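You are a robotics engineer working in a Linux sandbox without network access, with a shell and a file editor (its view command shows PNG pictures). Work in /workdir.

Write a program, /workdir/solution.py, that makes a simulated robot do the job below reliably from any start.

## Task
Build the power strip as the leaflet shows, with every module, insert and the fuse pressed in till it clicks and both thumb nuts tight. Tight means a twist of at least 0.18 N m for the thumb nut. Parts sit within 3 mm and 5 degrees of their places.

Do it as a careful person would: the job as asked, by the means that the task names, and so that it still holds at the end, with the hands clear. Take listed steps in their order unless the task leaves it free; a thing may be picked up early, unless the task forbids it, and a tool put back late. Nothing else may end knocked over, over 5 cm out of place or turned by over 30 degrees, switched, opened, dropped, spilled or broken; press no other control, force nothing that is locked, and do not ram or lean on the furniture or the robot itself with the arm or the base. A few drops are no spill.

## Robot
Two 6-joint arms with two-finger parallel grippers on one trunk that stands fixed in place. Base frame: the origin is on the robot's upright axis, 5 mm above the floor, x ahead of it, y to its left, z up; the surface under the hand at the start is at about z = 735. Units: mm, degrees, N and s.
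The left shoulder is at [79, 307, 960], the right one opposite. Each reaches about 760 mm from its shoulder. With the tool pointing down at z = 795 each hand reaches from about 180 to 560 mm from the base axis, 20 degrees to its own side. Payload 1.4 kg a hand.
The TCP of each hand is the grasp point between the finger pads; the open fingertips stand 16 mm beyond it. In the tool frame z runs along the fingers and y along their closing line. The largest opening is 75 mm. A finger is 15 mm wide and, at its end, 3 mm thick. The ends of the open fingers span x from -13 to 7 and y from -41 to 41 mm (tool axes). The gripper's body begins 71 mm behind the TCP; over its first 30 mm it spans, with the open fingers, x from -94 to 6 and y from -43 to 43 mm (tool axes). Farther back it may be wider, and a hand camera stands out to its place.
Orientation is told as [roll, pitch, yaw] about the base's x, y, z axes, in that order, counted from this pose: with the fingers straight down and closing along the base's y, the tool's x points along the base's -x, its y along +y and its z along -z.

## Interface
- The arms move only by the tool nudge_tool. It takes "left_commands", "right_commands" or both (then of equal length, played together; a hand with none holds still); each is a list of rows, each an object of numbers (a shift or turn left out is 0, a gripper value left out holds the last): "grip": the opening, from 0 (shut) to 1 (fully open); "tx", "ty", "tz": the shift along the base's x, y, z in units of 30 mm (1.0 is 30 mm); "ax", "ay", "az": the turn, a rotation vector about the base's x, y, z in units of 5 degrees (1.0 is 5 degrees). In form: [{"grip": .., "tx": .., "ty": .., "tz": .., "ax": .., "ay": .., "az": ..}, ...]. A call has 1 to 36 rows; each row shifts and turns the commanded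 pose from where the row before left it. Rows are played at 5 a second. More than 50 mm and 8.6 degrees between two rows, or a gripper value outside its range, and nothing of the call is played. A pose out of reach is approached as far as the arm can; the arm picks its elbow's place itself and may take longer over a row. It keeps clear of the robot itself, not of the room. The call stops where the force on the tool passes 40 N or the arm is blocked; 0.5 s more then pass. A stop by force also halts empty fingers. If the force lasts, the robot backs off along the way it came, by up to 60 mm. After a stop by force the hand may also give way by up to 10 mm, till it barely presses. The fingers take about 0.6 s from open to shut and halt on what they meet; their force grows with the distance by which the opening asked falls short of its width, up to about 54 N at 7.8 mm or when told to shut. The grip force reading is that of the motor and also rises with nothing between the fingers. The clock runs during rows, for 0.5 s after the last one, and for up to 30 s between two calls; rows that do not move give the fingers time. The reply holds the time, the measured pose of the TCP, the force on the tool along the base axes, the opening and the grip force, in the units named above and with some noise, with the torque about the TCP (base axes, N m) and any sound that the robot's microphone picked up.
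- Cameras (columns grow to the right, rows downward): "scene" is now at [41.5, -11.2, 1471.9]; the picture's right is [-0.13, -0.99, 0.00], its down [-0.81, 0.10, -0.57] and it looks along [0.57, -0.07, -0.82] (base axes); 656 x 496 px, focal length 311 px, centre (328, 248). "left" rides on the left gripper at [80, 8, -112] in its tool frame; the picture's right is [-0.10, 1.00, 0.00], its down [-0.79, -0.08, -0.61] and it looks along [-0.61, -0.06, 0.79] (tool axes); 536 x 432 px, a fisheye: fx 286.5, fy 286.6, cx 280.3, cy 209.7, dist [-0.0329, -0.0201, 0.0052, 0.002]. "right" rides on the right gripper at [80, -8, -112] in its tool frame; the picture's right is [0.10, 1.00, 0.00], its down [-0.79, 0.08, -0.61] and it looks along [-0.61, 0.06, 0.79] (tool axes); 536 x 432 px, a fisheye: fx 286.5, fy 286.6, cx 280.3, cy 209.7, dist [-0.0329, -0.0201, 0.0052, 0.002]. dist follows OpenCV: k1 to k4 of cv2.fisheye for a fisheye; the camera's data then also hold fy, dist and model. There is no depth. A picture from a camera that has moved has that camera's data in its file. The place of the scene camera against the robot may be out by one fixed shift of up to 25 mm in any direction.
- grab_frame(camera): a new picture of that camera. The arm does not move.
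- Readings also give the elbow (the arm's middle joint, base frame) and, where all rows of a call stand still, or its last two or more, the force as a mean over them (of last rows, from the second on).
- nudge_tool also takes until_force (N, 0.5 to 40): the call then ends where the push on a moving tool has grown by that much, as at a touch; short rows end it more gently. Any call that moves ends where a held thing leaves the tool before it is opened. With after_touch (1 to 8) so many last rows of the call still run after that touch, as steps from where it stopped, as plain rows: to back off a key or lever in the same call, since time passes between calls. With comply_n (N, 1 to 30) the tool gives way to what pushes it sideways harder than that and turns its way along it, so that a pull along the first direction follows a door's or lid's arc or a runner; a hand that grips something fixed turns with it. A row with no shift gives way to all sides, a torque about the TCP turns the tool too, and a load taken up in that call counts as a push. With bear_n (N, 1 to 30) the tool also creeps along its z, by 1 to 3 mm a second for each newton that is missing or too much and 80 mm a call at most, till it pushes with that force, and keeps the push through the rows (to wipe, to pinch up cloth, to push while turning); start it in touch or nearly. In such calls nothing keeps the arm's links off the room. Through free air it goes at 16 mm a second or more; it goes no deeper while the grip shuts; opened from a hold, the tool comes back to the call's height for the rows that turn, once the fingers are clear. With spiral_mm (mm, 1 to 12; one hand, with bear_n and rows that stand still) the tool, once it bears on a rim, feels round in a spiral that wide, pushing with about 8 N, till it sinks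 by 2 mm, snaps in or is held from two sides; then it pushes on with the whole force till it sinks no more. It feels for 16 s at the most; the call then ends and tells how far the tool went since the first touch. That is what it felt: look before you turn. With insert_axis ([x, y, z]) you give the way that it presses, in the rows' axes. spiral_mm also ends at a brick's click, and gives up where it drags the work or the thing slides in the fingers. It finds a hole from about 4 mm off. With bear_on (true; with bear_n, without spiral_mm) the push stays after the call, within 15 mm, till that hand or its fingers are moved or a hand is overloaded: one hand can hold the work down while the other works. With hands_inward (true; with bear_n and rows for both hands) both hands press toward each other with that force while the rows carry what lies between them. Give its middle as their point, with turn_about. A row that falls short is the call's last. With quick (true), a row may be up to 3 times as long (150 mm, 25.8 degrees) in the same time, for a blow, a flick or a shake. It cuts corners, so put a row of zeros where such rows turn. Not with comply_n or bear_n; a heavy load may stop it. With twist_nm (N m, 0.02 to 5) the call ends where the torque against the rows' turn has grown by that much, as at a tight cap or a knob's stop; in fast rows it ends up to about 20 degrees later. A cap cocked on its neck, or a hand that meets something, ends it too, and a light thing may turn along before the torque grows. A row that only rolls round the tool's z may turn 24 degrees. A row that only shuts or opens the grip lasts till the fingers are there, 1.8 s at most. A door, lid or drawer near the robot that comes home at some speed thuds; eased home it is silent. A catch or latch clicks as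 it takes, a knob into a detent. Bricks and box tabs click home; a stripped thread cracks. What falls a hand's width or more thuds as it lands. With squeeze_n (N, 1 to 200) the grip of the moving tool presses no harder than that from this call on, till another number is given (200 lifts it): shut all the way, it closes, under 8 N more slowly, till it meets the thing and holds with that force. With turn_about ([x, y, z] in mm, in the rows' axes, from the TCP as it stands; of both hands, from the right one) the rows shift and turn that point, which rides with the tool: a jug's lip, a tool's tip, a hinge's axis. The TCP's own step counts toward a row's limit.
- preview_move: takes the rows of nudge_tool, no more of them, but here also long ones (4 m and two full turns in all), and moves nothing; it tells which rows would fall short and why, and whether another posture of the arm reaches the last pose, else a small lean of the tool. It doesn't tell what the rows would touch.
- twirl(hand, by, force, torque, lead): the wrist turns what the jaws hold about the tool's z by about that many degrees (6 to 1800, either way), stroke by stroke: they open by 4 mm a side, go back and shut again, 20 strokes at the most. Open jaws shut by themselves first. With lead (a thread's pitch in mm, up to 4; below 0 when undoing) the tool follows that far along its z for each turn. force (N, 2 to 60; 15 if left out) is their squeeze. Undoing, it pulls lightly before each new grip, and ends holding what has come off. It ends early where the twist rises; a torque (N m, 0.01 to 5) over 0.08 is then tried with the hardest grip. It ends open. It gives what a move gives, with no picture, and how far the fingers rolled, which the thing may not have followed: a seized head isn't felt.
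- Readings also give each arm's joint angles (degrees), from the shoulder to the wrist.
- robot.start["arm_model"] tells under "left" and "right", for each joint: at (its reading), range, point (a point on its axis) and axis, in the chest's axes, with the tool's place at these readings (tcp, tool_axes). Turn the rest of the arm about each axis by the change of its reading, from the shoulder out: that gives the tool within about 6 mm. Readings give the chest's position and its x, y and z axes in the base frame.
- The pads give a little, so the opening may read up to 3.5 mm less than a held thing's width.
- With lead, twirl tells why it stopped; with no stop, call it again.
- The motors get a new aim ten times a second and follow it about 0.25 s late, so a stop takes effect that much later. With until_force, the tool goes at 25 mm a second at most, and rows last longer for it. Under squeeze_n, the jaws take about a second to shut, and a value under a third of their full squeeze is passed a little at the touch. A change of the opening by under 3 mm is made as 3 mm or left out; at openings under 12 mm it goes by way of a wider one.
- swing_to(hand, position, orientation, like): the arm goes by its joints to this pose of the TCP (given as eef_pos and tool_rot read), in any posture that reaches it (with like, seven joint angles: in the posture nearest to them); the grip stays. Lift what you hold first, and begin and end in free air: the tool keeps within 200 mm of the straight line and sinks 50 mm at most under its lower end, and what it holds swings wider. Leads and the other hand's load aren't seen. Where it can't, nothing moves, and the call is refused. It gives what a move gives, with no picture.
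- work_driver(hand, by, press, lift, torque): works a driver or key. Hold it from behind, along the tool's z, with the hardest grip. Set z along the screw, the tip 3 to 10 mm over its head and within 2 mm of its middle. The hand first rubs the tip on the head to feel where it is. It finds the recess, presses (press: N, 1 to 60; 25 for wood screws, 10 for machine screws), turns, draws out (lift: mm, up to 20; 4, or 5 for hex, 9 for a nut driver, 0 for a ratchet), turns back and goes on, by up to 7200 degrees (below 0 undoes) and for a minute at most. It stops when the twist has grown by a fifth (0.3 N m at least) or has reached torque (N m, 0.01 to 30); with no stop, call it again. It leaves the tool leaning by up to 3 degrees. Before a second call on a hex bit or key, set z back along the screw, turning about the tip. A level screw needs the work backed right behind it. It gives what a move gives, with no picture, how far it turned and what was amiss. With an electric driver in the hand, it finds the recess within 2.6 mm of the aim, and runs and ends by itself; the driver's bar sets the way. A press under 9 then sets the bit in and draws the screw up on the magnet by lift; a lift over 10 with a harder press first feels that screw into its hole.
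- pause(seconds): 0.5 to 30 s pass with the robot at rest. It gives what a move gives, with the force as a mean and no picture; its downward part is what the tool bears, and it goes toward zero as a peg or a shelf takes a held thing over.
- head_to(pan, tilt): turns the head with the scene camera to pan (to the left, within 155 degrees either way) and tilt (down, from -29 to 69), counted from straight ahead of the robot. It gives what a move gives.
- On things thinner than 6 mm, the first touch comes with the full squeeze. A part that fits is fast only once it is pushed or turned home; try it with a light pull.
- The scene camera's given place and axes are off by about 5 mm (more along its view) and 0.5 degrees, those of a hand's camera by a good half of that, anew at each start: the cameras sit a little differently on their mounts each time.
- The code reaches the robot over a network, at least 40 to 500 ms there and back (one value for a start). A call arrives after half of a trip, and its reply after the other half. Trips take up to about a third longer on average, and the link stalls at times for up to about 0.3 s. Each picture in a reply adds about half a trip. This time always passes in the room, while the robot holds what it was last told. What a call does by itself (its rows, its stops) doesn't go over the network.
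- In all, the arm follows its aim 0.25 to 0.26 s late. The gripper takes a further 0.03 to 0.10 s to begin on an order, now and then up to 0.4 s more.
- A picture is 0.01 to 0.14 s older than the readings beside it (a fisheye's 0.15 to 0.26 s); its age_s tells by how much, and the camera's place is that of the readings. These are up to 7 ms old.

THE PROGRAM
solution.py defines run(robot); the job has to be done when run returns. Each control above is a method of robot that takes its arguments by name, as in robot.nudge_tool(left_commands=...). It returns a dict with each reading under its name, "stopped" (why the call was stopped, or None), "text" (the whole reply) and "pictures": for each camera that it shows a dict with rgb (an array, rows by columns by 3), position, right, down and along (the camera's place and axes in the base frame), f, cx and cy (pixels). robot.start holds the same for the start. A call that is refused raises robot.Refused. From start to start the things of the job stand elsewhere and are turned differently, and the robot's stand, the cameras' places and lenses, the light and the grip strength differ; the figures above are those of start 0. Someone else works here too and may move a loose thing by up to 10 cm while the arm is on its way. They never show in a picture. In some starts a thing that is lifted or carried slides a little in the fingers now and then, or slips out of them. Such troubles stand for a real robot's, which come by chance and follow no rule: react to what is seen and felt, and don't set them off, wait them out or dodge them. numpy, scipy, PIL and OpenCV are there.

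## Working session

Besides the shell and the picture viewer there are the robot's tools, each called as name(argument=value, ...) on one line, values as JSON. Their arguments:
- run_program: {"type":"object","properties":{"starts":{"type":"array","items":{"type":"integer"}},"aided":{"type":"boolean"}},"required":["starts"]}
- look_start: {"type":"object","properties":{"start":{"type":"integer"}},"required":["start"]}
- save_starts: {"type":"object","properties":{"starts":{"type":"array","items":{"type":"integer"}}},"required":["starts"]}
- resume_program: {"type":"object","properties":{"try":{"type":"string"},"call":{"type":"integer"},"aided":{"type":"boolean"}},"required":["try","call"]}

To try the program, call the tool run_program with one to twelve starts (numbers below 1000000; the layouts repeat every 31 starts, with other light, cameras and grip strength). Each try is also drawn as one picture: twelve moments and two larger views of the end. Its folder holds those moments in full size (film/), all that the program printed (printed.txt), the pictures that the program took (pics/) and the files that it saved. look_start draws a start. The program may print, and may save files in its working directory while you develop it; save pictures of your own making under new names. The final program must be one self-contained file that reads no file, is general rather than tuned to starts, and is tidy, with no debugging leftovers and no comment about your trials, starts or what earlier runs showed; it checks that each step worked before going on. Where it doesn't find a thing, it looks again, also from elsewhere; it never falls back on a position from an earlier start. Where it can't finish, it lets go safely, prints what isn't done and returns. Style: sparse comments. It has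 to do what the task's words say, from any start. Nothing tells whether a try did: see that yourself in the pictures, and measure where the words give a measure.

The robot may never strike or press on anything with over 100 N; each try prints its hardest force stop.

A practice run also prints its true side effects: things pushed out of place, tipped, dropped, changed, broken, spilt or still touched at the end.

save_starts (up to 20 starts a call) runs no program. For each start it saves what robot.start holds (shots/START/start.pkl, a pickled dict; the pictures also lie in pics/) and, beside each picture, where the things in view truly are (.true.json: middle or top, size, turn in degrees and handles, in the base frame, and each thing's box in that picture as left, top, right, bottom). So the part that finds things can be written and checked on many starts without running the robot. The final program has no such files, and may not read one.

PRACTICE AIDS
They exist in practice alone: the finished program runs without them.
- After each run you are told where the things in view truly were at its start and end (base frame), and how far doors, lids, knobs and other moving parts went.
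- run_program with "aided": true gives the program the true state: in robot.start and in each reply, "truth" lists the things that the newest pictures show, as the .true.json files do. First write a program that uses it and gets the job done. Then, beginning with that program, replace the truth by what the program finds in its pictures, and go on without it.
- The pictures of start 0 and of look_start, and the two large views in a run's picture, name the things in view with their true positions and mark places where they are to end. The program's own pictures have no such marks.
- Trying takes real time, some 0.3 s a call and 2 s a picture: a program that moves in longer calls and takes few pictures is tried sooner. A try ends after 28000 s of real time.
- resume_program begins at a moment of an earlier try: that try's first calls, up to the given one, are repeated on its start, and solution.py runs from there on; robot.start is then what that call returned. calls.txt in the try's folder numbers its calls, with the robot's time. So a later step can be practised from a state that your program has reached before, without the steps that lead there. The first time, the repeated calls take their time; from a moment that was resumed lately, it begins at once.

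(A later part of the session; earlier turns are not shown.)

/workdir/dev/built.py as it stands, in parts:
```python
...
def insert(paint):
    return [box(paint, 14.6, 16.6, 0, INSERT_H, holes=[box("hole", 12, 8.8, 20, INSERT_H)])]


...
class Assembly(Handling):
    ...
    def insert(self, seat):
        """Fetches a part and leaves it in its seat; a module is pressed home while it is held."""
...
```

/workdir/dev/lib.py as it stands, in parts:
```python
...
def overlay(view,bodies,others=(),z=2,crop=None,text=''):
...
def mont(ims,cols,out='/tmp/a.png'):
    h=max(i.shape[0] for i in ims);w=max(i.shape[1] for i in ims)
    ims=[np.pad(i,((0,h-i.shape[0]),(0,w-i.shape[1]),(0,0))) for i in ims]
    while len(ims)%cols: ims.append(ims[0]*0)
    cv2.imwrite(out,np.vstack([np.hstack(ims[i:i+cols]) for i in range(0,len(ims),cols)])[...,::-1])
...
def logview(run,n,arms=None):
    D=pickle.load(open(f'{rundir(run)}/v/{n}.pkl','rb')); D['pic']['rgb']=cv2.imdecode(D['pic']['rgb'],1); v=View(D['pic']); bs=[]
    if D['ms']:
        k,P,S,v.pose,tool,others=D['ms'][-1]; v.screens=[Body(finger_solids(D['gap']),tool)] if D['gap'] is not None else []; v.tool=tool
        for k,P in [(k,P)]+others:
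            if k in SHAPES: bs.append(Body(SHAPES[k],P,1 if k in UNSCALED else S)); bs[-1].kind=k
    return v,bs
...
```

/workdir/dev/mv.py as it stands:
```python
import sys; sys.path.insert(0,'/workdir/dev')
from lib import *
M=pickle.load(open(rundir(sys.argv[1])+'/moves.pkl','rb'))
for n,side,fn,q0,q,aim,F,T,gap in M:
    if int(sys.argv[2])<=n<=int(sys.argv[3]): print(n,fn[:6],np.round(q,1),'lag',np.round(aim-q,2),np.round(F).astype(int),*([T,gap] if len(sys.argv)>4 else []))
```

```bash
cd /workdir && python3 dev/lg.py 036_5
```

```text
449 take end block left at [638 200 742] w 42.5 lean 30 -> 30 [519 147 748] final 8.7 s3[.2 .4 2.2] gap 41.5 [.5 1.7 0] s4[.9 -.3 -.7] 472L[.4 -.1 2.3] 472L[.4 -.1 2.3] 476 admit (1) [-.1 -.3 -.3 .1 0 0] [-8.5 4.6 2] 0
== 476 end block 38s
476 take end block right at [481 -225 742] w 42.5 lean 12 -> 12 [433 -146 748] final 6.5 @480 end .73 84 [.7 -.2 0] s2[.1 -.7 .4] gap 41.5 [-.5 0 -.1] @488 end .66 69 @490 end .68 70 s4[.1 -.4 -1.4] 499L[-.2 1.2 13.1] F3[-1.3 .9 13.5] s4[.5 .8 .6] 506L[-.5 .6 1] 506L[-.5 .6 1] @510 end .59 60 510 admit (1) [0 0 2.1 0 0 0] [-6.2 7 -.6] 0
== 510 end block 95s
510 take fuse left at [266 -231 747] w 16.5 lean 45 -> -36 [508 109 771] final 8.1 s3[.2 .1 1.7] gap 15.7 [.3 .7 .1] s4[2.2 1.1 1.8] 531L[-.3 -.1 18.5] F5[-2.1 -.7 13.8] 533L[1 -.8 7.2] 537 admit (1) [0 -.1 2.6 0 0 0] [-7.5 5 5.3] 1 537 fingertips (0) left 8 541 admit (1) [.6 .2 1.7 -.1 .2 0] [-7.6 5.6 6.2] 1 s5[2.2 -1.8 3.2] 548L[.1 2.6 8.8] F4[-.1 3.3 8.8] F8[2.3 3.3 8.8] F12[.3 2.7 7.9] *snap* F16[-1.3 1.2 3.9] @556 cha .68 495 556 admit (1) [-.6 .2 -1.1 -.1 -.2 0] [-7.9 4.4 3] 0
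== 556 fuse 171s @558 cha .61 312 BAD
558 take blue insert left at [412 249 749] w 15.7 lean 54 -> -36 [447 -97.5 774] final 14.6 s1[0 .5 -.5] gap 14.7 [-.5 -.5 0] s4[2.2 -.1 2.9] 574L[-.5 1.4 17] F5[-.1 -.2 8.2] 575L[-.1 -.2 8.2] 579 admit (1) [-.2 -.1 9.8 .1 -.1 0] [-6 4.7 -8.3] 0 579 fingertips (0) right 0 @583 cha .69 1050 [-.4 .4 .3] @584 blu .71 27 [-.2 -.9 .7] 584 admit (1) [.2 -.2 1.5 .1 0 0] [-5.9 5.5 0] 0 s3[.8 .5 .2] 589L[-1 0 2.6] F4[-.3 0 2.7] F8[-.7 -.2 2.5] F12[-1.2 -.7 2.4] *snap* F16[-.4 -.2 1.4] 597 admit (1) [.1 -.2 -1 .1 0 0] [-5.9 5.5 1.5] 0
== 597 blue insert 234s @601 cha .67 394 @603 yel .65 33
605 take yellow insert left at [468 239 750] w 15.7 lean 0 -> 0 [491 233 750] stage 24 s3[-1 -1.9 .2] gap 14.8 [-2.3 0 -.1] s0[-.1 .8 -.8]
622 take yellow insert left at [490 233 750] w 15.7 lean 54 -> -36 [480 240 743] stage 18.6 @624 cha .64 300 BAD s3[1.5 0 0] gap 14.8 [2.8 -1.8 .2] s0[2.3 .2 -.2]
639 take yellow insert left at [481 238 743] w 15.6 lean 36 -> 36 [441 -117 774] final 8.6 @641 cha .38 96 BAD @641 cha .73 196 BAD @641 cha .78 206 [-.6 1.7 2.9] @641 yel .99 79 [-1 .8 2.9] s2[.1 -.2 -1.3] gap 14.8 [-1.9 -1.9 0] s4[-.3 .4 -2.1] 657L[-1 -1.4 14.8] F5[.6 -3.2 14.9] s4[.3 -.2 1.3] 664L[-1.4 -.7 14.3] F5[.2 -2.3 13.6] s4[2.1 .1 2.4] 670L[.6 -.4 14.8] F5[-.8 -.7 14.8] s4[-3.2 -1.3 -3.1] 676L[-2.2 .3 13.9] F5[-1.6 -.7 7.9] 677L[-1.6 -.7 7.9] @681 cha .84 410 [-2.6 -.2 -2.2] 681 admit (1) [-.1 -.2 1 .1 0 0] [-4.4 6.9 1] 0 681 fingertips (0) right 8 686 admit (1) [.3 .2 1.6 -.1 0 0] [-5.7 6.3 .6] 0 s2[-.1 .5 -.7] 690L[-.6 -.1 3] F4[.2 .3 2.8] F8[-2.5 -1.7 2.8] *snap* F12[.2 .6 1.6] 697 admit (1) [.4 .1 -.6 -.1 .1 0] [-5.8 6.1 1.8] 0
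== 697 yellow insert 389s
697 take cover right at [371 23.2 743] w 49 lean 18 -> 18 [476 0 762] final 6.6 @699 cov .54 168 BAD @699 cov .74 228 [1.3 -.8 .5] s3[-.2 .2 .3] gap 48 [.1 .6 -.3] @710 cov .74 282 s4[-1.6 -2.4 -4.8] 715L[1.6 -.3 17.8] F5[.3 -.3 16.8] s4[1.1 -.4 .5] 722L[-.4 .1 4.3] 723L[-1.2 -.3 -1.2]
TROUBLE 727 the cover doesn't sit in its place 727 recover
734 take cover left at [475 .3 767] w 49 lean -6 -> -6 [476 .3 762] final 8.1 @736 cov 1.00 203 [.3 -2.2 3.6] s0[-.7 -.7 -1] gap 48.2 [-.2 -2.6 0] @742 cha .11 80 BAD @742 cha .83 738 [5.9 5.1 3.1] @742 cov .59 148 BAD @742 cov .72 171 [-.1 -1 1.7] @744 cov .62 129 BAD @744 cov .66 133 BAD s4[0 -.8 .6] 750L[.6 -1.1 7.4] 751L[.9 -.8 -1.1] @755 cha .71 599 [.5 0 .1] 755 admit (1) [0 -.3 -.4 .1 0 .1] [-8.4 7.5 1.4] 0
== 755 cover 517s
755 take nut left at [282 -47.5 742] w 22.8 lean 12 -> 12 [515 151 787] final 5.3 s1[-1.1 .6 -.9] gap 22.8 [-1.6 -.7 -.4] s4[-1.6 .6 -1.8] 772L[.1 1.2 7.5] 772L[.1 1.2 7.5] @776 nut .74 46 [.2 .6 -.4] 776 admit (1) [.1 0 5.5 0 0 0] [-8.4 4.6 .5] 0 776 stroke (0) left 210 8 779 admit (1) [-.1 .2 6.8 0 0 0] [-8.1 4.8 -.8] 0 s2[-1.2 1.7 -2.9] s0[-.6 -1.1 -.7] @794 cha .74 542 s0[-1.3 -.6 -1.1] s2[-1.9 .5 -2.8] s0[-.4 .2 -.3] @813 cha .48 361 BAD @813 cha .65 479 BAD @813 cha .65 489 BAD
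TROUBLE 813 the channel isn't where it should be 813 recover 820 stroke (0) left 210 8 @822 cha .32 196 BAD @822 cha .72 438 BAD @822 cha .72 441 BAD
TROUBLE 822 the channel isn't where it should be 822 recover 829 stroke (0) left 210 8 @831 cha .56 330 BAD @831 cha .73 438 BAD @831 cha .74 436 [.9 1.1 .1] @832 cha .73 431 832 admit (1) [-.2 .3 3.9 -.1 0 0] [-9.2 4.9 .2] 0 s0[-1 .1 -1.8] s2[-1.3 .8 -2.6] @847 cha .66 477 [0 -.2 -.4] s2[-.5 .4 -2.6] s0[-1.3 -.3 -1.2] s0[-1.8 -.6 -1.7] @866 cha .70 513 s0[-.1 .4 -1.1] s0[-1.7 -.9 -.1] 875 wring (4) [3 True] idle 7 now 45 @879 cha .71 473 [-.6 .3 .4] 879 admit (1) [-.2 .2 1.5 0 0 0] [-8.3 5.5 -.5] 0
== 879 nut 1008s
879 take nut right at [328 -179 743] w 22.8 lean 0 -> 0 [428 -139 787] final 5.3 s1[.2 -.8 -.7] gap 21.8 [.3 -1.1 -.2] @890 nut .72 31 @892 nut .69 30 s4[-1.6 -.1 -1.5] 897L[-2.2 -.1 13.4] F4[-2 -.1 13.4] s1[.1 .2 -.5] 900L[-.4 .4 12.9] F4[-.7 .3 12.6] s1[-.1 0 -1.5] 903L[-.3 -.6 6.5] 903L[-.3 -.6 6.5] @907 nut .74 45 [-.1 -.4 .2] 907 admit (1) [-.1 -.2 4.6 0 0 0] [-6.3 5.7 1.4] 0 907 stroke (0) right 157 32 @909 cha .74 774 [.4 .1 .2] @910 cha .74 782 910 admit (1) [-.1 -.1 5.1 0 0 0] [-6.1 5.6 .9] 0 s0[-.7 -.5 -1.1] s0[-.7 -1.7 -1.6] @923 cha .47 424 BAD s2[-.2 .6 -1.2] s0[-1.6 -1.8 -1.5] s0[-.4 -.7 -.8] @942 cha .53 471 BAD @942 cha .71 649 BAD @942 cha .72 653 BAD
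TROUBLE 942 the channel isn't where it should be 942 recover 949 stroke (0) right 150 32 @951 cha .63 665 BAD 952 admit (1) [0 0 2.8 0 0 0] [-5.4 4.6 1.2] 0 s0[.6 -1 -1.6] s0[-.4 -1.8 -1.4] s0[-.5 -1.6 -1] s1[-.7 -1.5 -.7] s2[3.7 .5 4.4] @985 cha .68 603 s0[-1.2 -.6 -1.5] s1[-.3 -.9 -1.1] s2[.3 -.9 -1.7] @1005 cha .45 402 BAD @1005 cha .73 658 BAD @1005 cha .74 666 BAD
TROUBLE 1005 the channel isn't where it should be 1005 recover 1012 stroke (0) right 150 32 @1014 cha .50 526 BAD 1015 admit (1) [-.1 -.1 -.1 0 0 0] [-5.7 5.2 1.1] 0 s1[-.2 -1.1 -1.8] 1056 wring (39) [20 False] idle 8.5 now 13 s0[-.2 -1.5 -1.6]
TROUBLE 1062 the right arm stopped short: stopped in row 20 (right hand): the held thing left the tool 1062 recover @1069 cha .62 153 [.4 -.1 .1] 1069 stroke (0) right 142 32 @1071 cha .32 339 BAD @1071 cha .70 741 BAD @1071 cha .84 871 [2 .9 3.1] 1072 admit (1) [0 -.1 -.4 0 0 0] [-7.5 5.5 1.3] 0 s0[-.5 -.6 -1.1] 1089 wring (16) [9 True] idle 8.5 now 55 @1093 cha .65 472 BAD @1093 cha .72 502 BAD @1093 nut .71 42 [-.2 -.5 -.1] 1093 admit (1) [0 -.1 -.5 0 0 0] [-9.2 5.5 1.4] 0
== 1093 nut 2185s 1093 stroke (0) left 202 8 @1097 cha .71 348 [1.7 -.3 -.4] @1098 cha .71 346 1098 admit (1) [-.2 -.1 1.8 0 0 0] [-7.9 4.5 -.9] 0 s2[.7 1.7 -.7] s0[-1.3 -1.3 -1.6] @1113 cha .69 435 s1[-.1 -1.3 -1.5]
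TROUBLE 1117 the left arm stopped short: stopped in row 14 (left hand): the held thing left the tool 1117 recover 1124 stroke (0) left 202 8 @1126 cha .43 212 BAD 1127 admit (1) [-.3 0 1.5 0 0 0] [-8.3 4 -.6] 0 s1[0 0 -1.4]
TROUBLE 1133 the left arm stopped short: stopped in row 2 (left hand): the held thing left the tool 1133 recover 1140 stroke (0) left 202 8 @1142 cha .60 364 BAD 1143 admit (1) [-.3 .1 1.7 0 0 0] [-8.6 4.9 -.7] 0 s2[0 1 -2.6]
TROUBLE 1149 the left arm stopped short: stopped in row 14 (left hand): the held thing left the tool 1149 recover 1156 stroke (0) left 202 8 @1158 cha .33 167 BAD 1159 admit (1) [-.3 0 1.4 0 0 0] [-8.6 4.6 -.4] 0 s2[0 -1.7 -.1] s0[-.4 1.2 -.8] s2[1.7 1 2.6] s2[-.7 .6 .1] s0[-1.3 .2 -1.3] @1195 cha .35 214 BAD @1195 cha .65 404 BAD @1195 cha .69 426 BAD
TROUBLE 1195 the channel isn't where it should be
Traceback (most recent call last):
File "/workdir/dev/built.py", line 2056, in whole if upto>14: job.persist(job.tighten,job.seats[-2],ATTEMPTS)
File "/workdir/dev/built.py", line 1740, in persist step(seat)
File "/workdir/dev/built.py", line 1898, in tighten self.aim_at(seat, arm)
File "/workdir/dev/built.py", line 1792, in aim_at raise Trouble("the channel isn't where it should be") built.Trouble: the channel isn't where it should be  END 1195 2671s undone [nut]
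```

View /workdir/runs/036_start5/film.png

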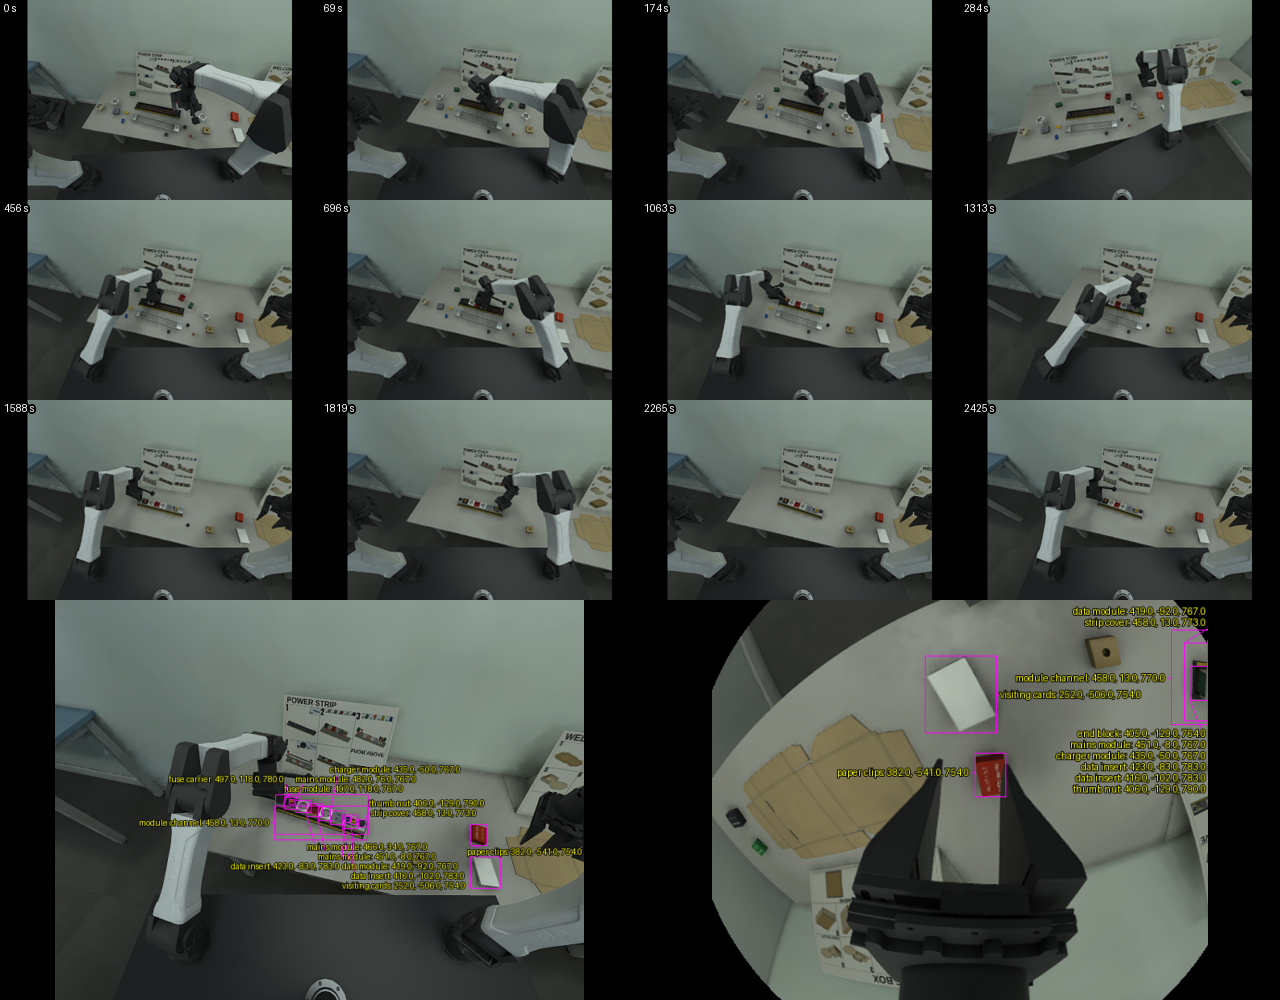

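```bash
cd /workdir && cat dev/sv.py src/b_shapes.py src/d_vision.py
```

```text
# sv.py RUN[_startS] call[r|f|F|z|Z] ... : overlays of logged views (r raw crop, f full frame, F full raw, z zoom, Z raw zoom)
import sys; sys.path.insert(0,'/workdir/dev')
from lib import *
d=rundir(sys.argv[1]); ims=[]
for i in sys.argv[2:]:
    D=pickle.load(open(f'{d}/v/{int(i.rstrip("rfFzZ"))}.pkl','rb')); D['pic']['rgb']=cv2.imdecode(D['pic']['rgb'],1); v=View(D['pic']); bs=[]
    if D['ms']:
        k,P,S,v.pose,tool,others=D['ms'][-1]; v.screens=[Body(finger_solids(D['gap']),tool)] if D['gap'] is not None else []
        bs=[Body(SHAPES[k],P,1 if k in UNSCALED else S) for k,P in [(k,P)]+others if k in SHAPES]
    c=i[-1]; z,crop=(1.2,None) if c in 'fF' else (3,(215,110,355,250)) if c in 'zZ' else (1.5,(130,50,430,330))
    ims.append(overlay(v,[] if c in 'rFZ' else bs,z=z,crop=crop,text=i))
mont(ims,min(2 if ims[0].shape[1]>600 else 3,len(ims)))
# ---------------------------------------------------------------- shapes

# Rough colours under a light in which the table is grey 130. None: the brightness can't be foreseen.
PAINT = {
    "table": (130, 130, 130), "black": (36, 36, 38), "hole": (14, 14, 14), "dark": (48, 48, 50),
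    "copper": (150, 90, 45), "stripe": (135, 115, 25), "white": (150, 150, 152), "red": (140, 35, 35),
    "grey": (82, 85, 92), "beige": (145, 130, 105), "label": (45, 40, 80), "green": (35, 85, 50),
    "blue": (35, 70, 135), "yellow": (155, 120, 20), "orange": (160, 72, 15), "cream": (145, 142, 128),
    "wood": (140, 105, 60), "finger": (40, 40, 40), "metal": None,
}
PAINT_NAMES = list(PAINT)
PAINT_RGB = np.array([PAINT[name] or (130, 130, 135) for name in PAINT_NAMES], float)
FINGER, METAL = PAINT_NAMES.index("finger"), PAINT_NAMES.index("metal")


class Solid:
    """A convex body: half-spaces, at most one cylinder along z, and the holes cut from it."""

    def __init__(self, paint, planes, lines, corners, tube=None, holes=()):
        self.paint = PAINT_NAMES.index(paint)
        self.planes, self.lines, self.corners = np.array(planes, float), lines, np.array(corners, float)
        self.tube, self.holes = tube, holes
        self.middle = (self.corners.min(0) + self.corners.max(0)) / 2
        self.radius = norm(self.corners - self.middle, axis=1).max()

    def span(self, origin, rays):
        """Where the rays enter and leave, with the surface normals there."""
        normals = self.planes[:, :3]
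        slope = rays @ normals.T
        slope[np.abs(slope) < 1e-9] = 1e-9
        t = (self.planes[:, 3] - normals @ origin) / slope
        enter, leave = np.where(slope < 0, t, -np.inf), np.where(slope > 0, t, np.inf)
        t0, t1, n0, n1 = enter.max(1), leave.min(1), normals[enter.argmax(1)], normals[leave.argmin(1)]
        if self.tube:
            o, r = origin[:2] - self.tube[:2], self.tube[2]
            a, b = (rays[:, :2] ** 2).sum(1) + 1e-12, rays[:, :2] @ o
            square = b * b - a * (o @ o - r * r)
            root = np.sqrt(np.maximum(square, 0))
            for sign, ends, faces in ((-1, t0, n0), (1, t1, n1)):
                wall = (-b + sign * root) / a
                use = sign * wall < sign * ends
                ends[use] = wall[use]
                faces[use] = np.c_[(o + rays[use, :2] * wall[use, None]) / r, np.zeros(use.sum())]
            t1[square < 0] = -np.inf
        return t0, t1, n0, n1

    def hit(self, origin, rays):
        t, far, normal, _ = self.span(origin, rays)
        paint = np.full(len(rays), self.paint)
        for hole in self.holes:
            h0, h1, _, wall = hole.span(origin, rays)
            inside = (h0 <= t + 1e-3) & (t <= h1)
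            t[inside], normal[inside], paint[inside] = h1[inside], -wall[inside], hole.paint
        t[(t > far - 1e-4) | (t < 0)] = np.inf
        return t, normal, paint

    def edges(self, eye, spacing):
        """Points and tangents along all edges and, as seen from the eye, the outline."""
        lines, found = list(self.lines), []
        if self.tube:
            x, y, r = self.tube
            heights = self.corners[:, 2].min(), self.corners[:, 2].max()
            a = np.linspace(0, 2 * np.pi, max(12, int(2 * np.pi * r / spacing)), endpoint=False)
            for z in heights:
                found.append(np.c_[x + r * np.cos(a), y + r * np.sin(a), z + 0 * a, -np.sin(a), np.cos(a), 0 * a])
            away = np.hypot(eye[0] - x, eye[1] - y)
            for side in (-1, 1) if away > r else ():
                a = np.arctan2(eye[1] - y, eye[0] - x) + side * np.arccos(r / away)
                lines.append([np.array([x + r * np.cos(a), y + r * np.sin(a), z]) for z in heights])
        for a, b in lines:
            n = int(norm(b - a) / spacing + 0.3)
            if n:
                found.append(np.c_[a + np.outer((np.arange(n) + 0.5) / n, b - a), np.tile(unit(b - a), (n, 1))])
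        for hole in self.holes:
            found += hole.edges(eye, spacing)
        return found


def box(paint, length, width, z0, z1, x=0.0, y=0.0, holes=()):
    lo, hi = np.array([x - length / 2, y - width / 2, z0]), np.array([x + length / 2, y + width / 2, z1])
    corners = np.array(list(itertools.product(*zip(lo, hi))))
    lines = [(a, b) for a, b in itertools.combinations(corners, 2) if (a != b).sum() == 1]
    if z1 - z0 < 0.5:
        lines = [(a, b) for a, b in lines if a[2] == b[2] == z1]
    return Solid(paint, np.c_[np.r_[np.eye(3), -np.eye(3)], np.r_[hi, -lo]], lines, corners, holes=holes)


def rod(paint, diameter, z0, z1, x=0.0, y=0.0, holes=()):
    r = diameter / 2
    corners = list(itertools.product((x - r, x + r), (y - r, y + r), (z0, z1)))
    return Solid(paint, [(0, 0, 1, z1), (0, 0, -1, -z0)], [], corners, (x, y, r), holes)


def wedge(paint, corners, lines=()):
    corners = np.array(corners, float)
    planes = np.unique(ConvexHull(corners).equations.round(5), axis=0) * [1, 1, 1, -1]
    return Solid(paint, planes, [(corners[i], corners[j]) for i, j in lines], corners)


@dataclass
class Body:
    """Solids drawn at nominal size, with the scale and pose that they have in the room, and the bodies fixed to them."""
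    solids: list
    pose: np.ndarray
    scale: float = 1.0
    riders: tuple = ()

    def at(self, pose):
        return Body(self.solids, pose, self.scale, [rider.at(pose @ inv(self.pose) @ rider.pose) for rider in self.riders])

    def edges(self, eye, spacing):
        points, tangents = [], []
        for body in (self, *self.riders):
            local, seen_from = inv(self.pose) @ body.pose, apply(inv(body.pose), eye) / body.scale
            found = np.concatenate([e for solid in body.solids for e in solid.edges(seen_from, spacing / body.scale)])
            points.append(apply(local, found[:, :3] * body.scale))
            tangents.append(found[:, 3:] @ local[:3, :3].T)
        return np.concatenate(points), np.concatenate(tangents)

    def bounds(self):
        corners = np.concatenate([solid.corners for solid in self.solids]) * self.scale
        return corners.min(0), corners.max(0)


def cast(bodies, eye, rays):
    """Distance, normal, paint and body index of what each ray meets first; else the table."""
    n = len(rays)
    depth, normal, paint, owner = np.full(n, np.inf), np.tile(UP, (n, 1)), np.zeros(n, int), np.full(n, -1)
    for index, body in enumerate(piece for body in bodies for piece in (body, *body.riders)):
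        origin, local = (eye - body.pose[:3, 3]) @ body.pose[:3, :3] / body.scale, rays @ body.pose[:3, :3]
        for solid in body.solids:
            to = solid.middle - origin
            near = np.flatnonzero(to @ to - np.maximum(local @ to, 0) ** 2 < solid.radius ** 2)
            if len(near):
                t, faces, paints = solid.hit(origin, local[near])
                first = t * body.scale < depth[near]
                i = near[first]
                depth[i], paint[i], owner[i] = t[first] * body.scale, paints[first], index
                normal[i] = faces[first] @ body.pose[:3, :3].T
    return depth, normal, paint, owner


# ---------------------------------------------------------------- vision

OPPONENT = np.array([[0.33, 0.34, 0.33], [0.6, -0.6, 0.0], [0.3, 0.3, -0.6]], np.float32)


def sample(image, uv):
    flat = np.nan_to_num(uv.reshape(-1, 2), nan=-9).astype(np.float32)
    padded = np.resize(flat, (len(flat) // 1024 + 1, 1024, 2))
    out = cv2.remap(image, padded, None, cv2.INTER_LINEAR, borderMode=cv2.BORDER_REPLICATE)
    return out.reshape((-1,) + image.shape[2:])[:len(flat)].reshape(uv.shape[:-1] + image.shape[2:])


class View:
    """A picture with its lens, the camera's pose and the bodies known to stand in the way."""

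    def __init__(self, picture, arm=None):
        self.rgb = np.asarray(picture["rgb"], np.float32)
        self.focal = np.array([picture["f"], picture.get("fy", picture["f"])])
        self.centre = np.array([picture["cx"], picture["cy"]]) - 0.5
        self.dist = picture.get("dist")
        self.arm, self.screens = arm, []
        self.pose = self.given = self.given_pose(picture)
        self.tones = cv2.GaussianBlur(self.rgb @ OPPONENT.T, (0, 0), 0.7)

    @staticmethod
    def given_pose(picture):
        pose = shift(picture["position"])
        pose[:3, :3] = Rotation.from_matrix(np.c_[picture["right"], picture["down"], picture["along"]]).as_matrix()
        return pose

    @property
    def eye(self):
        return self.pose[:3, 3]

    def bend(self, theta):
        return 1 + np.polyval(np.r_[self.dist[::-1], 0], theta * theta)

    def project(self, points):
        p = apply(inv(self.pose), points)
        if self.dist is None:
            return p[..., :2] / np.maximum(p[..., 2:], 1) * self.focal + self.centre
        r = np.hypot(p[..., 0], p[..., 1]) + 1e-9
        theta = np.minimum(np.arctan2(r, p[..., 2]), 1.5)
        return p[..., :2] * (theta * self.bend(theta) / r)[..., None] * self.focal + self.centre

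    def rays(self, uv):
        p = (np.asarray(uv, float) - self.centre) / self.focal
        r = norm(p, axis=-1, keepdims=True) + 1e-9
        theta = np.arctan(r)
        for _ in range(0 if self.dist is None else 6):
            theta = r / self.bend(theta)
        return np.concatenate([p / r * np.sin(theta), np.cos(theta)], -1) @ self.pose[:3, :3].T

    def on_plane(self, uv, z):
        rays = self.rays(uv)
        return self.eye + rays * (z - self.eye[2]) / np.minimum(rays[..., 2:], -1e-3)

    def shows(self, uv, border=5):
        inside = ((uv > border) & (uv < np.array(self.rgb.shape[1::-1]) - 1 - border)).all(-1)
        if self.dist is not None:
            inside &= norm((uv - self.centre) / self.focal, axis=-1) < 0.99 - border / self.focal[0]
        return inside


class Outline:
    """The edges of a body that a view should show, with the step of colour expected across each."""

    def __init__(self, view, body, others=(), pitch=3.0):
        lo, hi = body.bounds()
        nearest = np.clip(apply(inv(body.pose), view.eye), lo, hi)
        distance = norm(apply(body.pose, nearest) - view.eye) + 15
        spacing = pitch * distance / view.focal[0]
        points, tangents = body.edges(view.eye, spacing)
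        uv, across = self.lay(view, body.pose, points, tangents)
        apart = norm(view.project(apply(body.pose, points + spacing * tangents)) - uv, axis=1) / pitch
        keep = view.shows(uv) & (np.diff(np.cumsum(np.minimum(1.3 * apart, 1)) // 1, prepend=0) > 0)
        points, tangents, uv, across = points[keep], tangents[keep], uv[keep], across[keep]
        reach = norm(apply(body.pose, points) - view.eye, axis=1)
        steps = np.array([0, -0.4, 0.4, -2.0, 2.0, -5.0, 5.0])
        rays = view.rays(uv + steps[:, None, None] * across).reshape(-1, 3)
        depth, normal, paint, owner = (a.reshape((7, len(uv)) + a.shape[1:])
                                       for a in cast([body, *others, *view.screens], view.eye, rays))
        depth = np.minimum(depth, 1e4)
        tone = PAINT_RGB[paint] * (0.8 + 0.2 * normal[..., 2:]) @ OPPONENT.T

        def differ(i, j):
            return (paint[i] != paint[j]) | ((normal[i] * normal[j]).sum(1) < 0.7)

        step, wide = tone[2] - tone[1], tone[4] - tone[3]
        strong = np.minimum(norm(wide, axis=1), norm(step, axis=1)) > 0.165 * (tone[1] + tone[2])[:, 0]
        shaded = (paint[1] == paint[2]) & (paint[1] != METAL) & (np.abs(normal[1, :, 2] - normal[2, :, 2]) > 0.7)
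        shaded &= reach > 210    # nearer things lie in the hand's shadow
        cliff = np.abs(depth[1] - depth[2]) > 0.08 * reach
        keep = (depth[0] > reach - 0.6) & (differ(1, 2) | cliff) & ~((paint == FINGER) & (owner > 0)).any(0)
        keep &= norm(tone[3] - tone[1], axis=1) + norm(tone[4] - tone[2], axis=1) < 0.7 * norm(step, axis=1) + 8
        keep &= strong | ~(differ(1, 3) | differ(2, 4))
        self.points, self.tangents = points[keep], tangents[keep]
        self.expected = (unit(step) * (strong | shaded)[:, None])[keep]
        self.faintest = np.where(strong, 2.0, 1.0)[keep]
        self.weight = np.where(strong, 1.0, 0.45)[keep]
        self.slack = np.hypot(0.8, 0.45 * view.focal[0] / reach)[keep]

    @staticmethod
    def lay(view, pose, points, tangents):
        uv = view.project(apply(pose, points))
        along = unit(view.project(apply(pose, points + 0.2 * tangents)) - uv)
        return uv, along[..., ::-1] * [1, -1]

    def profile(self, view, uv, across, steps):
        """Edge strength (about 1 is the faintest that counts) at so many pixels beside each point."""
        spots = uv[:, None] + steps[:, None] * across[:, None]
        along, d = across[:, None, ::-1] * [1.2, -1.2], 0.7 * across[:, None]
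        before, after = (sum(sample(view.tones, spots + k * along + s * d) for k in (-1, 0, 1)) / 3 for s in (-1, 1))
        strength = norm(after - before, axis=-1)
        agreement = ((after - before) * self.expected[:, None]).sum(-1)
        known = self.expected.any(1)[:, None]
        strength = np.where(known, np.clip(2 * agreement, 0, strength), strength)
        level = (after + before)[..., 0].mean(1, keepdims=True) / 2
        return strength / ((1.2 + 0.008 * level) * self.faintest[:, None])

    def match(self, view, pose, radius):
        """For each point: its place and normal in the picture, how far off the edge is, and how clear."""
        uv, across = self.lay(view, pose, self.points, self.tangents)
        steps = np.arange(-radius - 0.5, radius + 0.51, 0.5)
        s = self.profile(view, uv, across, steps)
        a, b, c = s[:, :-2], s[:, 1:-1], s[:, 2:]
        merit = np.where((b >= a) & (b > c), b / (b + 3), 0) * np.exp(-0.6 * (steps[1:-1] / radius) ** 2)
        i, j = np.arange(len(uv)), merit.argmax(1)
        a, b, c = a[i, j], b[i, j], c[i, j]
        gap = steps[j + 1] + 0.25 * (a - c) / np.minimum(a - 2 * b + c, -1e-6)
        clear = np.where(merit[i, j] > 0, np.clip(b - 0.6, 0, 1.2) / 1.2, 0)
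        return uv, across, np.where(clear > 0, gap, 0), clear


@dataclass
class Fit:
    pose: np.ndarray
    expected: float = 0.0       # how many edge points should show
    count: float = 0.0          # how many were found
    info: np.ndarray = None     # inverse covariance of a step of the pose, from the picture alone
    good: bool = False
    colour: float = 0.0

    @property
    def share(self):
        return self.count / max(self.expected, 12)

    @property
    def merit(self):
        return self.count - 0.7 * (self.expected - self.count)


def stiffness(sigmas, axes=None):
    """Inverse covariance of a step, from deviations along and about the given axes."""
    B = np.kron(np.eye(2), np.eye(3) if axes is None else axes[:3, :3])
    return B @ np.diag(1 / np.square(np.asarray(sigmas, float))) @ B.T


def refine(view, body, prior, others=(), radii=(5, 3, 2), anchor=None):
    """Moves a body until its edges lie on those of the picture; the prior ties it to the anchor pose."""
    pose, anchor = body.pose, body.pose if anchor is None else anchor
    fit = Fit(pose)
    for radius in radii:
        outline = Outline(view, body.at(pose), others)
        if len(outline.points) < 6:
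            return Fit(pose)
        trust = min(1.0, 30 / outline.weight.sum())
        for _ in range(2):
            uv, across, gap, clear = outline.match(view, pose, radius)
            goal = uv + across * gap[:, None]
            for tolerance in (0.5 * radius, 0.3 * radius, 0.2 * radius):
                world = apply(pose, outline.points)
                here = view.project(world)
                miss = ((goal - here) * across).sum(1)
                pull = np.stack([((view.project(world + 0.1 * e) - here) * across).sum(1) * 10 for e in np.eye(3)], 1)
                J = np.c_[pull, np.radians(np.cross(world - pose[:3, 3], pull))]
                w = trust * outline.weight * clear / (1 + (miss / tolerance) ** 2) ** 2
                info = J.T @ (J * w[:, None])
                pose = moved(pose, np.linalg.solve(info + prior, J.T @ (w * miss) + prior @ offset(pose, anchor)))
        fit = Fit(pose, outline.weight.sum(), outline.weight @ (clear * (np.abs(miss) < outline.slack)), info)
    return fit


def sweep(view, body, span, others=(), heights=(0,), turns=(0,), grain=2.2):
    """Slides a body over a square of places, in steps of so many pixels; gives the best pose and its score."""
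    outline = Outline(view, body, others, pitch=4.0)
    if len(outline.points) < 8:
        return body.pose, 0.0
    pick = np.linspace(0, len(outline.points) - 1, min(len(outline.points), 120)).astype(int)
    expected, weight, known = outline.expected[pick], outline.weight[pick], outline.expected[pick].any(1)
    middle = np.median(apply(body.pose, outline.points[pick]), axis=0)
    step = max(grain * norm(middle - view.eye) / view.focal[0], span / 14)
    line = np.arange(-int(span / step), int(span / step) + 1) * step
    shifts = np.array([(x, y, z) for x in line for y in line for z in heights], np.float32)
    reach = 0.8 * step * view.focal[0] / norm(middle - view.eye)
    best = body.pose, 0.0
    for a in turns:
        pose = moved(body.pose, np.array([0, 0, 0, 0, 0, a]), middle)
        _, across = outline.lay(view, pose, outline.points[pick], outline.tangents[pick])
        uv = view.project(apply(pose, outline.points[pick]) + shifts[:, None])
        before, after = sample(view.tones, uv - reach * across), sample(view.tones, uv + reach * across)
        strength = norm(after - before, axis=-1)
        strength = np.where(known, np.clip(2 * ((after - before) * expected).sum(-1), 0, strength), strength)
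        strength /= (3 + 0.012 * (after + before)[..., 0]) * outline.faintest[pick] ** 1.6
        score = (strength ** 2 / (1 + strength ** 2) * view.shows(uv, 3)) @ weight / weight.sum()
        if score.max() > best[1]:
            best = shift(shifts[score.argmax()]) @ pose, score.max()
    return best


def locate(view, body, spread, others):
    """The best fit of a body whose pose is known with this covariance."""
    outline = Outline(view, body, others)
    if outline.weight.sum() < 8:
        return Fit(body.pose)
    middle = np.median(apply(body.pose, outline.points), axis=0)
    lever = carried(np.eye(6), body.pose[:3, 3], middle)
    doubt = np.sqrt(np.diag(lever @ spread @ lever.T))
    pixels = doubt[:3].max() * view.focal[0] / norm(middle - view.eye)

    def from_(start, radii):
        return refine(view, body.at(start), np.linalg.inv(spread), others, radii, body.pose)

    fits = [from_(body.pose, (5, 3, 2) if pixels > 1.2 else (3, 2))]
    if pixels > 2.5 and fits[0].share < 0.9:
        heights, turns = (np.array([0, -1.5, 1.5])[:1 + 2 * (d > small)] * d for d, small in ((doubt[2], 4), (doubt[5], 1)))
        fits.append(from_(sweep(view, body, 3 * doubt[:3].max(), others, heights, turns)[0], (7, 5, 3, 2)))
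        for hop in np.random.default_rng(0).multivariate_normal(np.zeros(6), spread, 2 + 4 * (pixels > 6)):
            best = max(fits, key=lambda fit: fit.merit)
            fits.append(from_(moved(best.pose, hop * min(3 / pixels, 0.7)), (7, 4, 3, 2)))
    return max(fits, key=lambda fit: fit.merit)
```

```bash
cd /workdir && export OMP_NUM_THREADS=1 && python3 dev/sv.py 036_5 832F 952F
```

```text
(no output)
```

View /tmp/a.png

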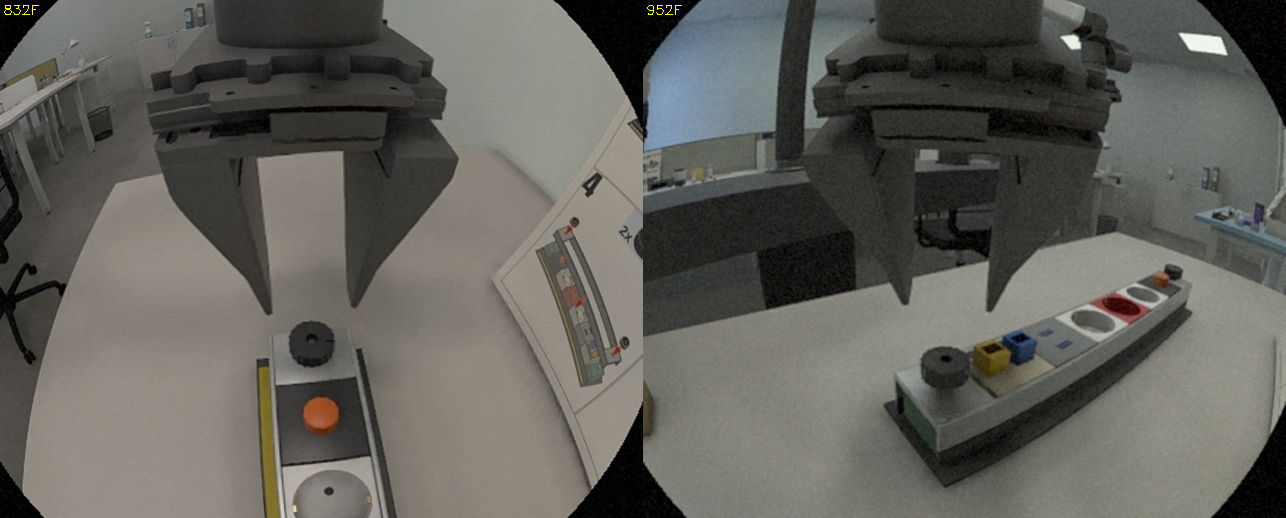

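```bash
cd /workdir && export OMP_NUM_THREADS=1 && cat > /tmp/t.py <<'E'
import sys; sys.path.insert(0,'/workdir/dev')
from lib import *
ims=[]
for n,c in ((832,(200,0,360,200)),(813,(190,0,370,225)),(952,(130,10,350,200))):
    v,bs=logview('36_5',n); ims.append(overlay(v,bs,z=3,crop=c,text=str(n)))
mont(ims,3)
E
python3 /tmp/t.py
```

```text
(no output)
```

View /tmp/a.png

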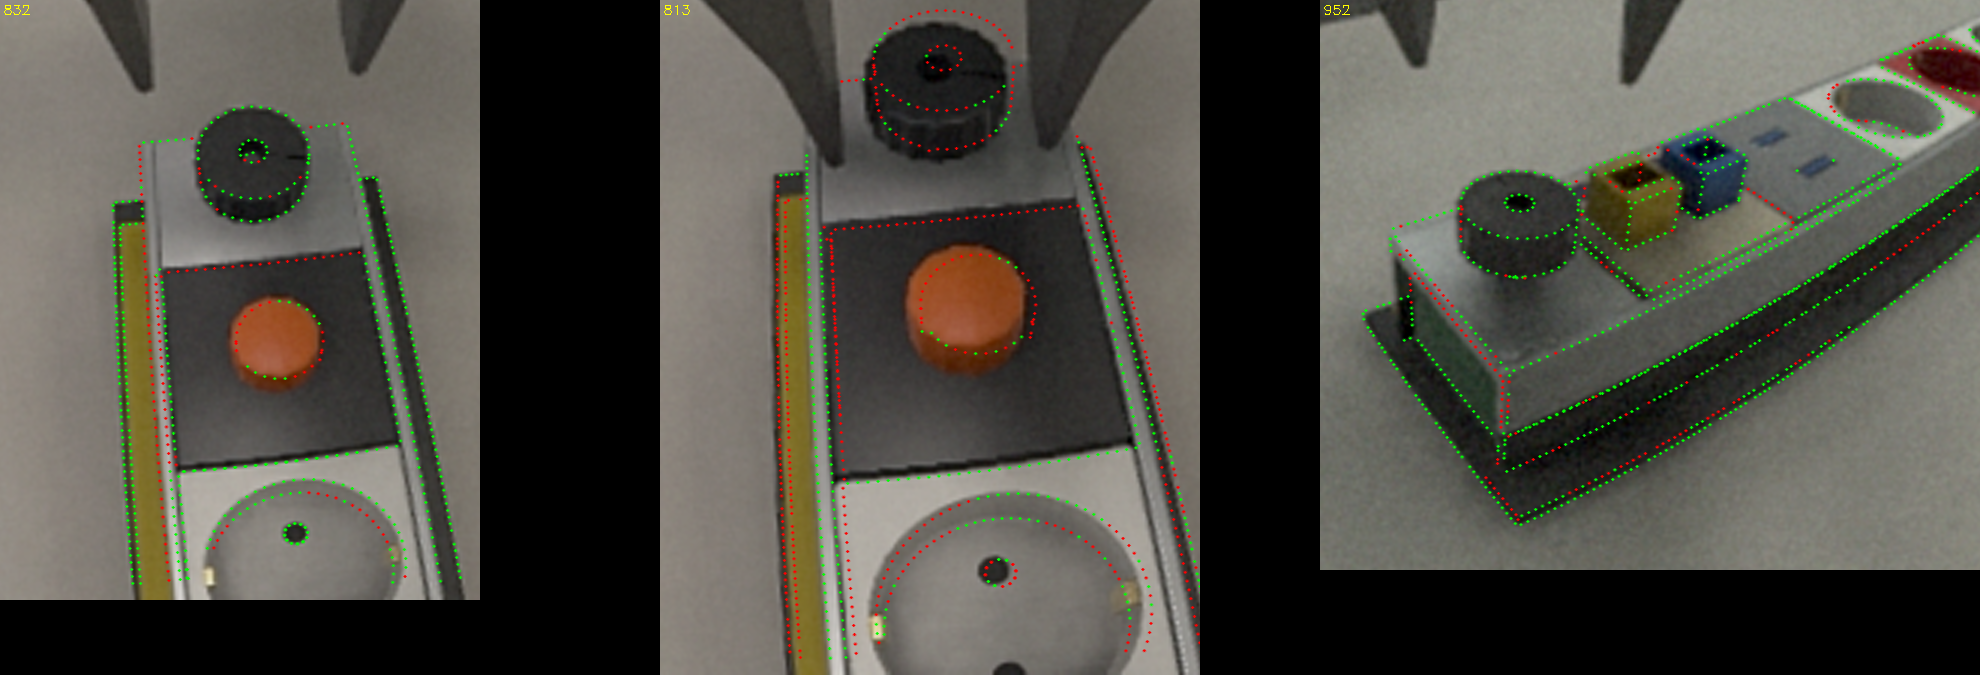

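```bash
cd /workdir && export OMP_NUM_THREADS=1 && python3 dev/mv.py 036_5 524 552; python3 dev/mv.py 036_5 652 677
```

```text
524 glide [ -6.6  66.4  52.3  72.4  34.1 -76. ] lag [ 0.28  1.03 -0.07 -0.27  0.49 -0.29] [ 1 -1  0]
526 settle [ -6.9  66.2  53.8  70.5  33.8 -76.2] lag [-0.07  1.63 -1.14  0.82  0.65 -0.18] [0 1 1]
527 settle [ -6.7  67.3  51.2  73.   34.  -75.5] lag [-0.2   1.02  0.03 -0.58  0.63 -0.68] [1 1 0]
528 settle [ -6.8  67.   51.6  72.1  33.8 -76. ] lag [-0.19  1.12 -0.09 -0.11  0.89 -0.36] [-2  1  1]
529 settle [ -6.8  67.1  50.9  72.5  33.9 -76. ] lag [-0.23  0.94  0.76 -0.63  0.86 -0.42] [1 1 1]
530 sink [ -6.8  67.3  51.7  71.8  34.  -76.1] lag [-0.18  1.48  0.34 -1.01  0.79 -0.28] [-1  1  1]
531 sink [ -6.7  67.6  51.6  71.7  34.6 -76.1] lag [-0.31  2.02  0.58 -1.98  0.2  -0.29] [-3  2  4]
532 bear [ -6.5  67.7  52.4  70.9  33.5 -76. ] lag [-0.17  2.19  1.23 -1.25 -4.87  0.06] [ 0 -1  4]
533 sink [ -6.7  68.5  52.4  70.2  33.5 -76.1] lag [ 0.02  2.32  1.32 -1.51 -4.87  0.1 ] [-1  0  6]
534 relax [ -6.5  68.5  52.1  70.5  34.  -76.1] lag [-0.21 -0.02  0.24 -0.31 -0.5  -0.01] [-1  0  1]
535 let_go [ -6.5  68.5  52.1  70.5  34.  -76. ] lag [-0.22 -0.03  0.24 -0.3  -0.5  -0.02] [ 0 -1 -1]
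536 glide [ -6.3  64.5  49.3  77.2  34.  -75.8] lag [ 0.2  -0.73 -0.98  0.68 -0.03  0.11] [ 0  0 -1]
539 cross [-29.   53.4  57.2  65.5  -4.5  62.7] lag [-0.06  0.8   0.35 -0.09 -0.31  0.41] [ 0 -1  2]
542 glide [-29.2  55.2  61.6  59.4  -5.1  62.9] lag [-0.17  1.04  1.17 -1.24 -0.12  0.56] [ 2 -3  6]
543 settle [-29.2  55.   62.   59.4  -4.9  62.8] lag [-0.09  1.27  0.82 -1.26 -0.3  -0.2 ] [-1  0  2]
544 settle [-29.2  55.   62.1  59.2  -4.7  63.1] lag [-0.1   1.51  0.99 -1.88 -0.42 -0.28] [0 0 5]
545 settle [-29.1  55.   62.   58.2  -4.7  63.3] lag [-0.16  1.59  1.08 -1.12 -0.51 -0.49] [1 0 3]
546 settle [-29.3  55.   62.1  58.   -5.3  62.9] lag [ 0.04  1.64  1.07 -0.87  0.04 -0.22] [-2  1  5]
547 settle [-29.2  54.7  62.6  57.9  -4.8  62.9] lag [-0.03  2.04  0.65 -0.56 -0.23 -0.11] [-1  0  4]
548 sink [-29.2  54.8  62.6  57.8  -5.2  62.9] lag [-0.01  2.58  1.34 -1.85  0.09 -0.12] [-2  1  6]
549 bear [-29.1  54.9  62.4  58.2  -4.8  62.8] lag [ 0.02  2.55  0.88  1.54  1.88 -0.38] [0 0 5]
550 bear [-29.3  54.9  62.6  58.1  -4.8  62.7] lag [ 0.2   3.95  1.45  1.92  3.12 -0.46] [ 4 -2 11]
551 bear [-29.2  55.1  62.5  58.3  -4.8  62.7] lag [ 0.1   5.1   2.3   1.92  4.38 -0.61] [-2  1 14]
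552 bear [-29.   55.6  62.6  58.3  -4.5  62.9] lag [-0.01  6.06  3.23  1.92  5.26 -0.92] [-1 -1 18]
653 settle [-41.3  68.2  39.8  58.7  32.   62.4] lag [-0.27  0.65  0.68 -0.74 -0.64 -0.49] [-6  4  0]
654 settle [-41.5  67.6  40.4  57.7  31.7  62.1] lag [-0.24  0.85  0.15  0.01 -0.53 -0.27] [ 4 -2  1]
655 settle [-41.5  67.9  39.9  58.4  31.8  62.3] lag [-0.22  0.64  0.5  -0.41 -0.68 -0.39] [ 0 -2 -1]
656 settle [-41.4  67.5  40.8  57.7  31.8  62.2] lag [-0.27  0.95 -0.43  0.31 -0.67 -0.28] [-2  3  1]
657 sink [-41.5  67.6  41.   56.9  31.8  62.2] lag [-0.23  1.22  0.42 -0.34 -0.68 -0.25] [ 1 -2  2]
658 bear [-41.2  67.4  41.7  56.6  31.5  62.3] lag [-0.11  3.71  0.52  3.36 -2.42  0.04] [ 4 -3 10]
659 settle [-41.4  68.3  38.7  59.   31.9  62.6] lag [-0.29  0.17  1.5  -0.87 -0.81 -0.68] [ 0 -1  0]
660 settle [-41.5  67.3  40.9  58.   31.7  62.4] lag [-0.24  1.   -0.18 -0.06 -0.69 -0.61] [-2  2  1]
661 settle [-41.5  66.4  43.   56.4  31.3  61.9] lag [-0.22  2.02 -2.6   1.66 -0.32 -0.15] [ 1 -1  0]
662 settle [-41.5  68.1  38.9  59.1  31.7  62.2] lag [-0.25  0.78  0.39 -0.35 -0.56 -0.32] [ 1 -1  1]
663 sink [-41.3  68.4  39.3  58.5  31.8  62.2] lag [-0.37  0.8   1.1  -1.14 -0.59 -0.29] [-3  3  2]
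664 sink [-41.5  68.3  39.9  57.6  31.9  61.8] lag [-0.23  1.41  1.44 -1.68 -0.75  0.12] [0 0 4]
665 bear [-41.2  68.   40.8  57.3  31.7  62.5] lag [-0.1   3.12  1.51  2.54 -2.61 -0.16] [-4  2  7]
666 settle [-41.5  67.3  40.5  57.9  31.9  62.3] lag [-0.26  1.64 -0.85  0.44 -0.69 -0.41] [0 0 2]
667 settle [-41.5  68.6  39.1  58.6  31.9  62.2] lag [-0.2   0.54  0.35 -0.1  -0.78 -0.33] [-2  1  0]
668 settle [-41.6  68.6  39.4  58.2  31.8  62.1] lag [-0.14  0.29  0.42  0.13 -0.8  -0.22] [-1  1  1]
669 settle [-41.4  68.2  38.8  59.   31.6  62.5] lag [-0.3   0.4   1.23 -0.64 -0.66 -0.48] [ 2 -2  0]
670 sink [-41.4  68.2  39.8  58.2  31.8  62.5] lag [-0.27  0.82  1.25 -1.32 -0.76 -0.5 ] [ 2 -1  5]
671 bear [-41.3  68.1  40.2  58.   31.5  62.4] lag [ 0.01  3.01  2.    1.98 -2.36  0.01] [-2  2  8]
672 settle [-41.2  67.   42.1  57.4  31.8  62.4] lag [-0.47  1.38 -1.73  0.91 -0.73 -0.48] [-2  2  4]
673 settle [-41.4  66.7  42.3  57.2  31.3  62.1] lag [-0.41  1.93 -2.74  1.44 -0.33 -0.2 ] [-5  3  0]
674 settle [-41.7  68.6  37.9  59.4  31.5  62.4] lag [-0.09  0.42  0.74 -0.22 -0.33 -0.39] [0 0 0]
675 settle [-41.6  68.   40.1  58.2  31.8  62.2] lag [-0.05  0.8  -0.83  0.57 -0.57 -0.22] [ 0 -1  0]
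676 sink [-41.6  68.   40.5  57.4  31.8  62.3] lag [-0.09  1.14 -0.01 -0.13 -0.57 -0.34] [ 0 -1  0]
677 bear [-41.4  68.6  40.7  57.1  31.4  62.4] lag [ 0.06  2.51  1.69  2.7  -2.28 -0.08] [-4  3  4]
```

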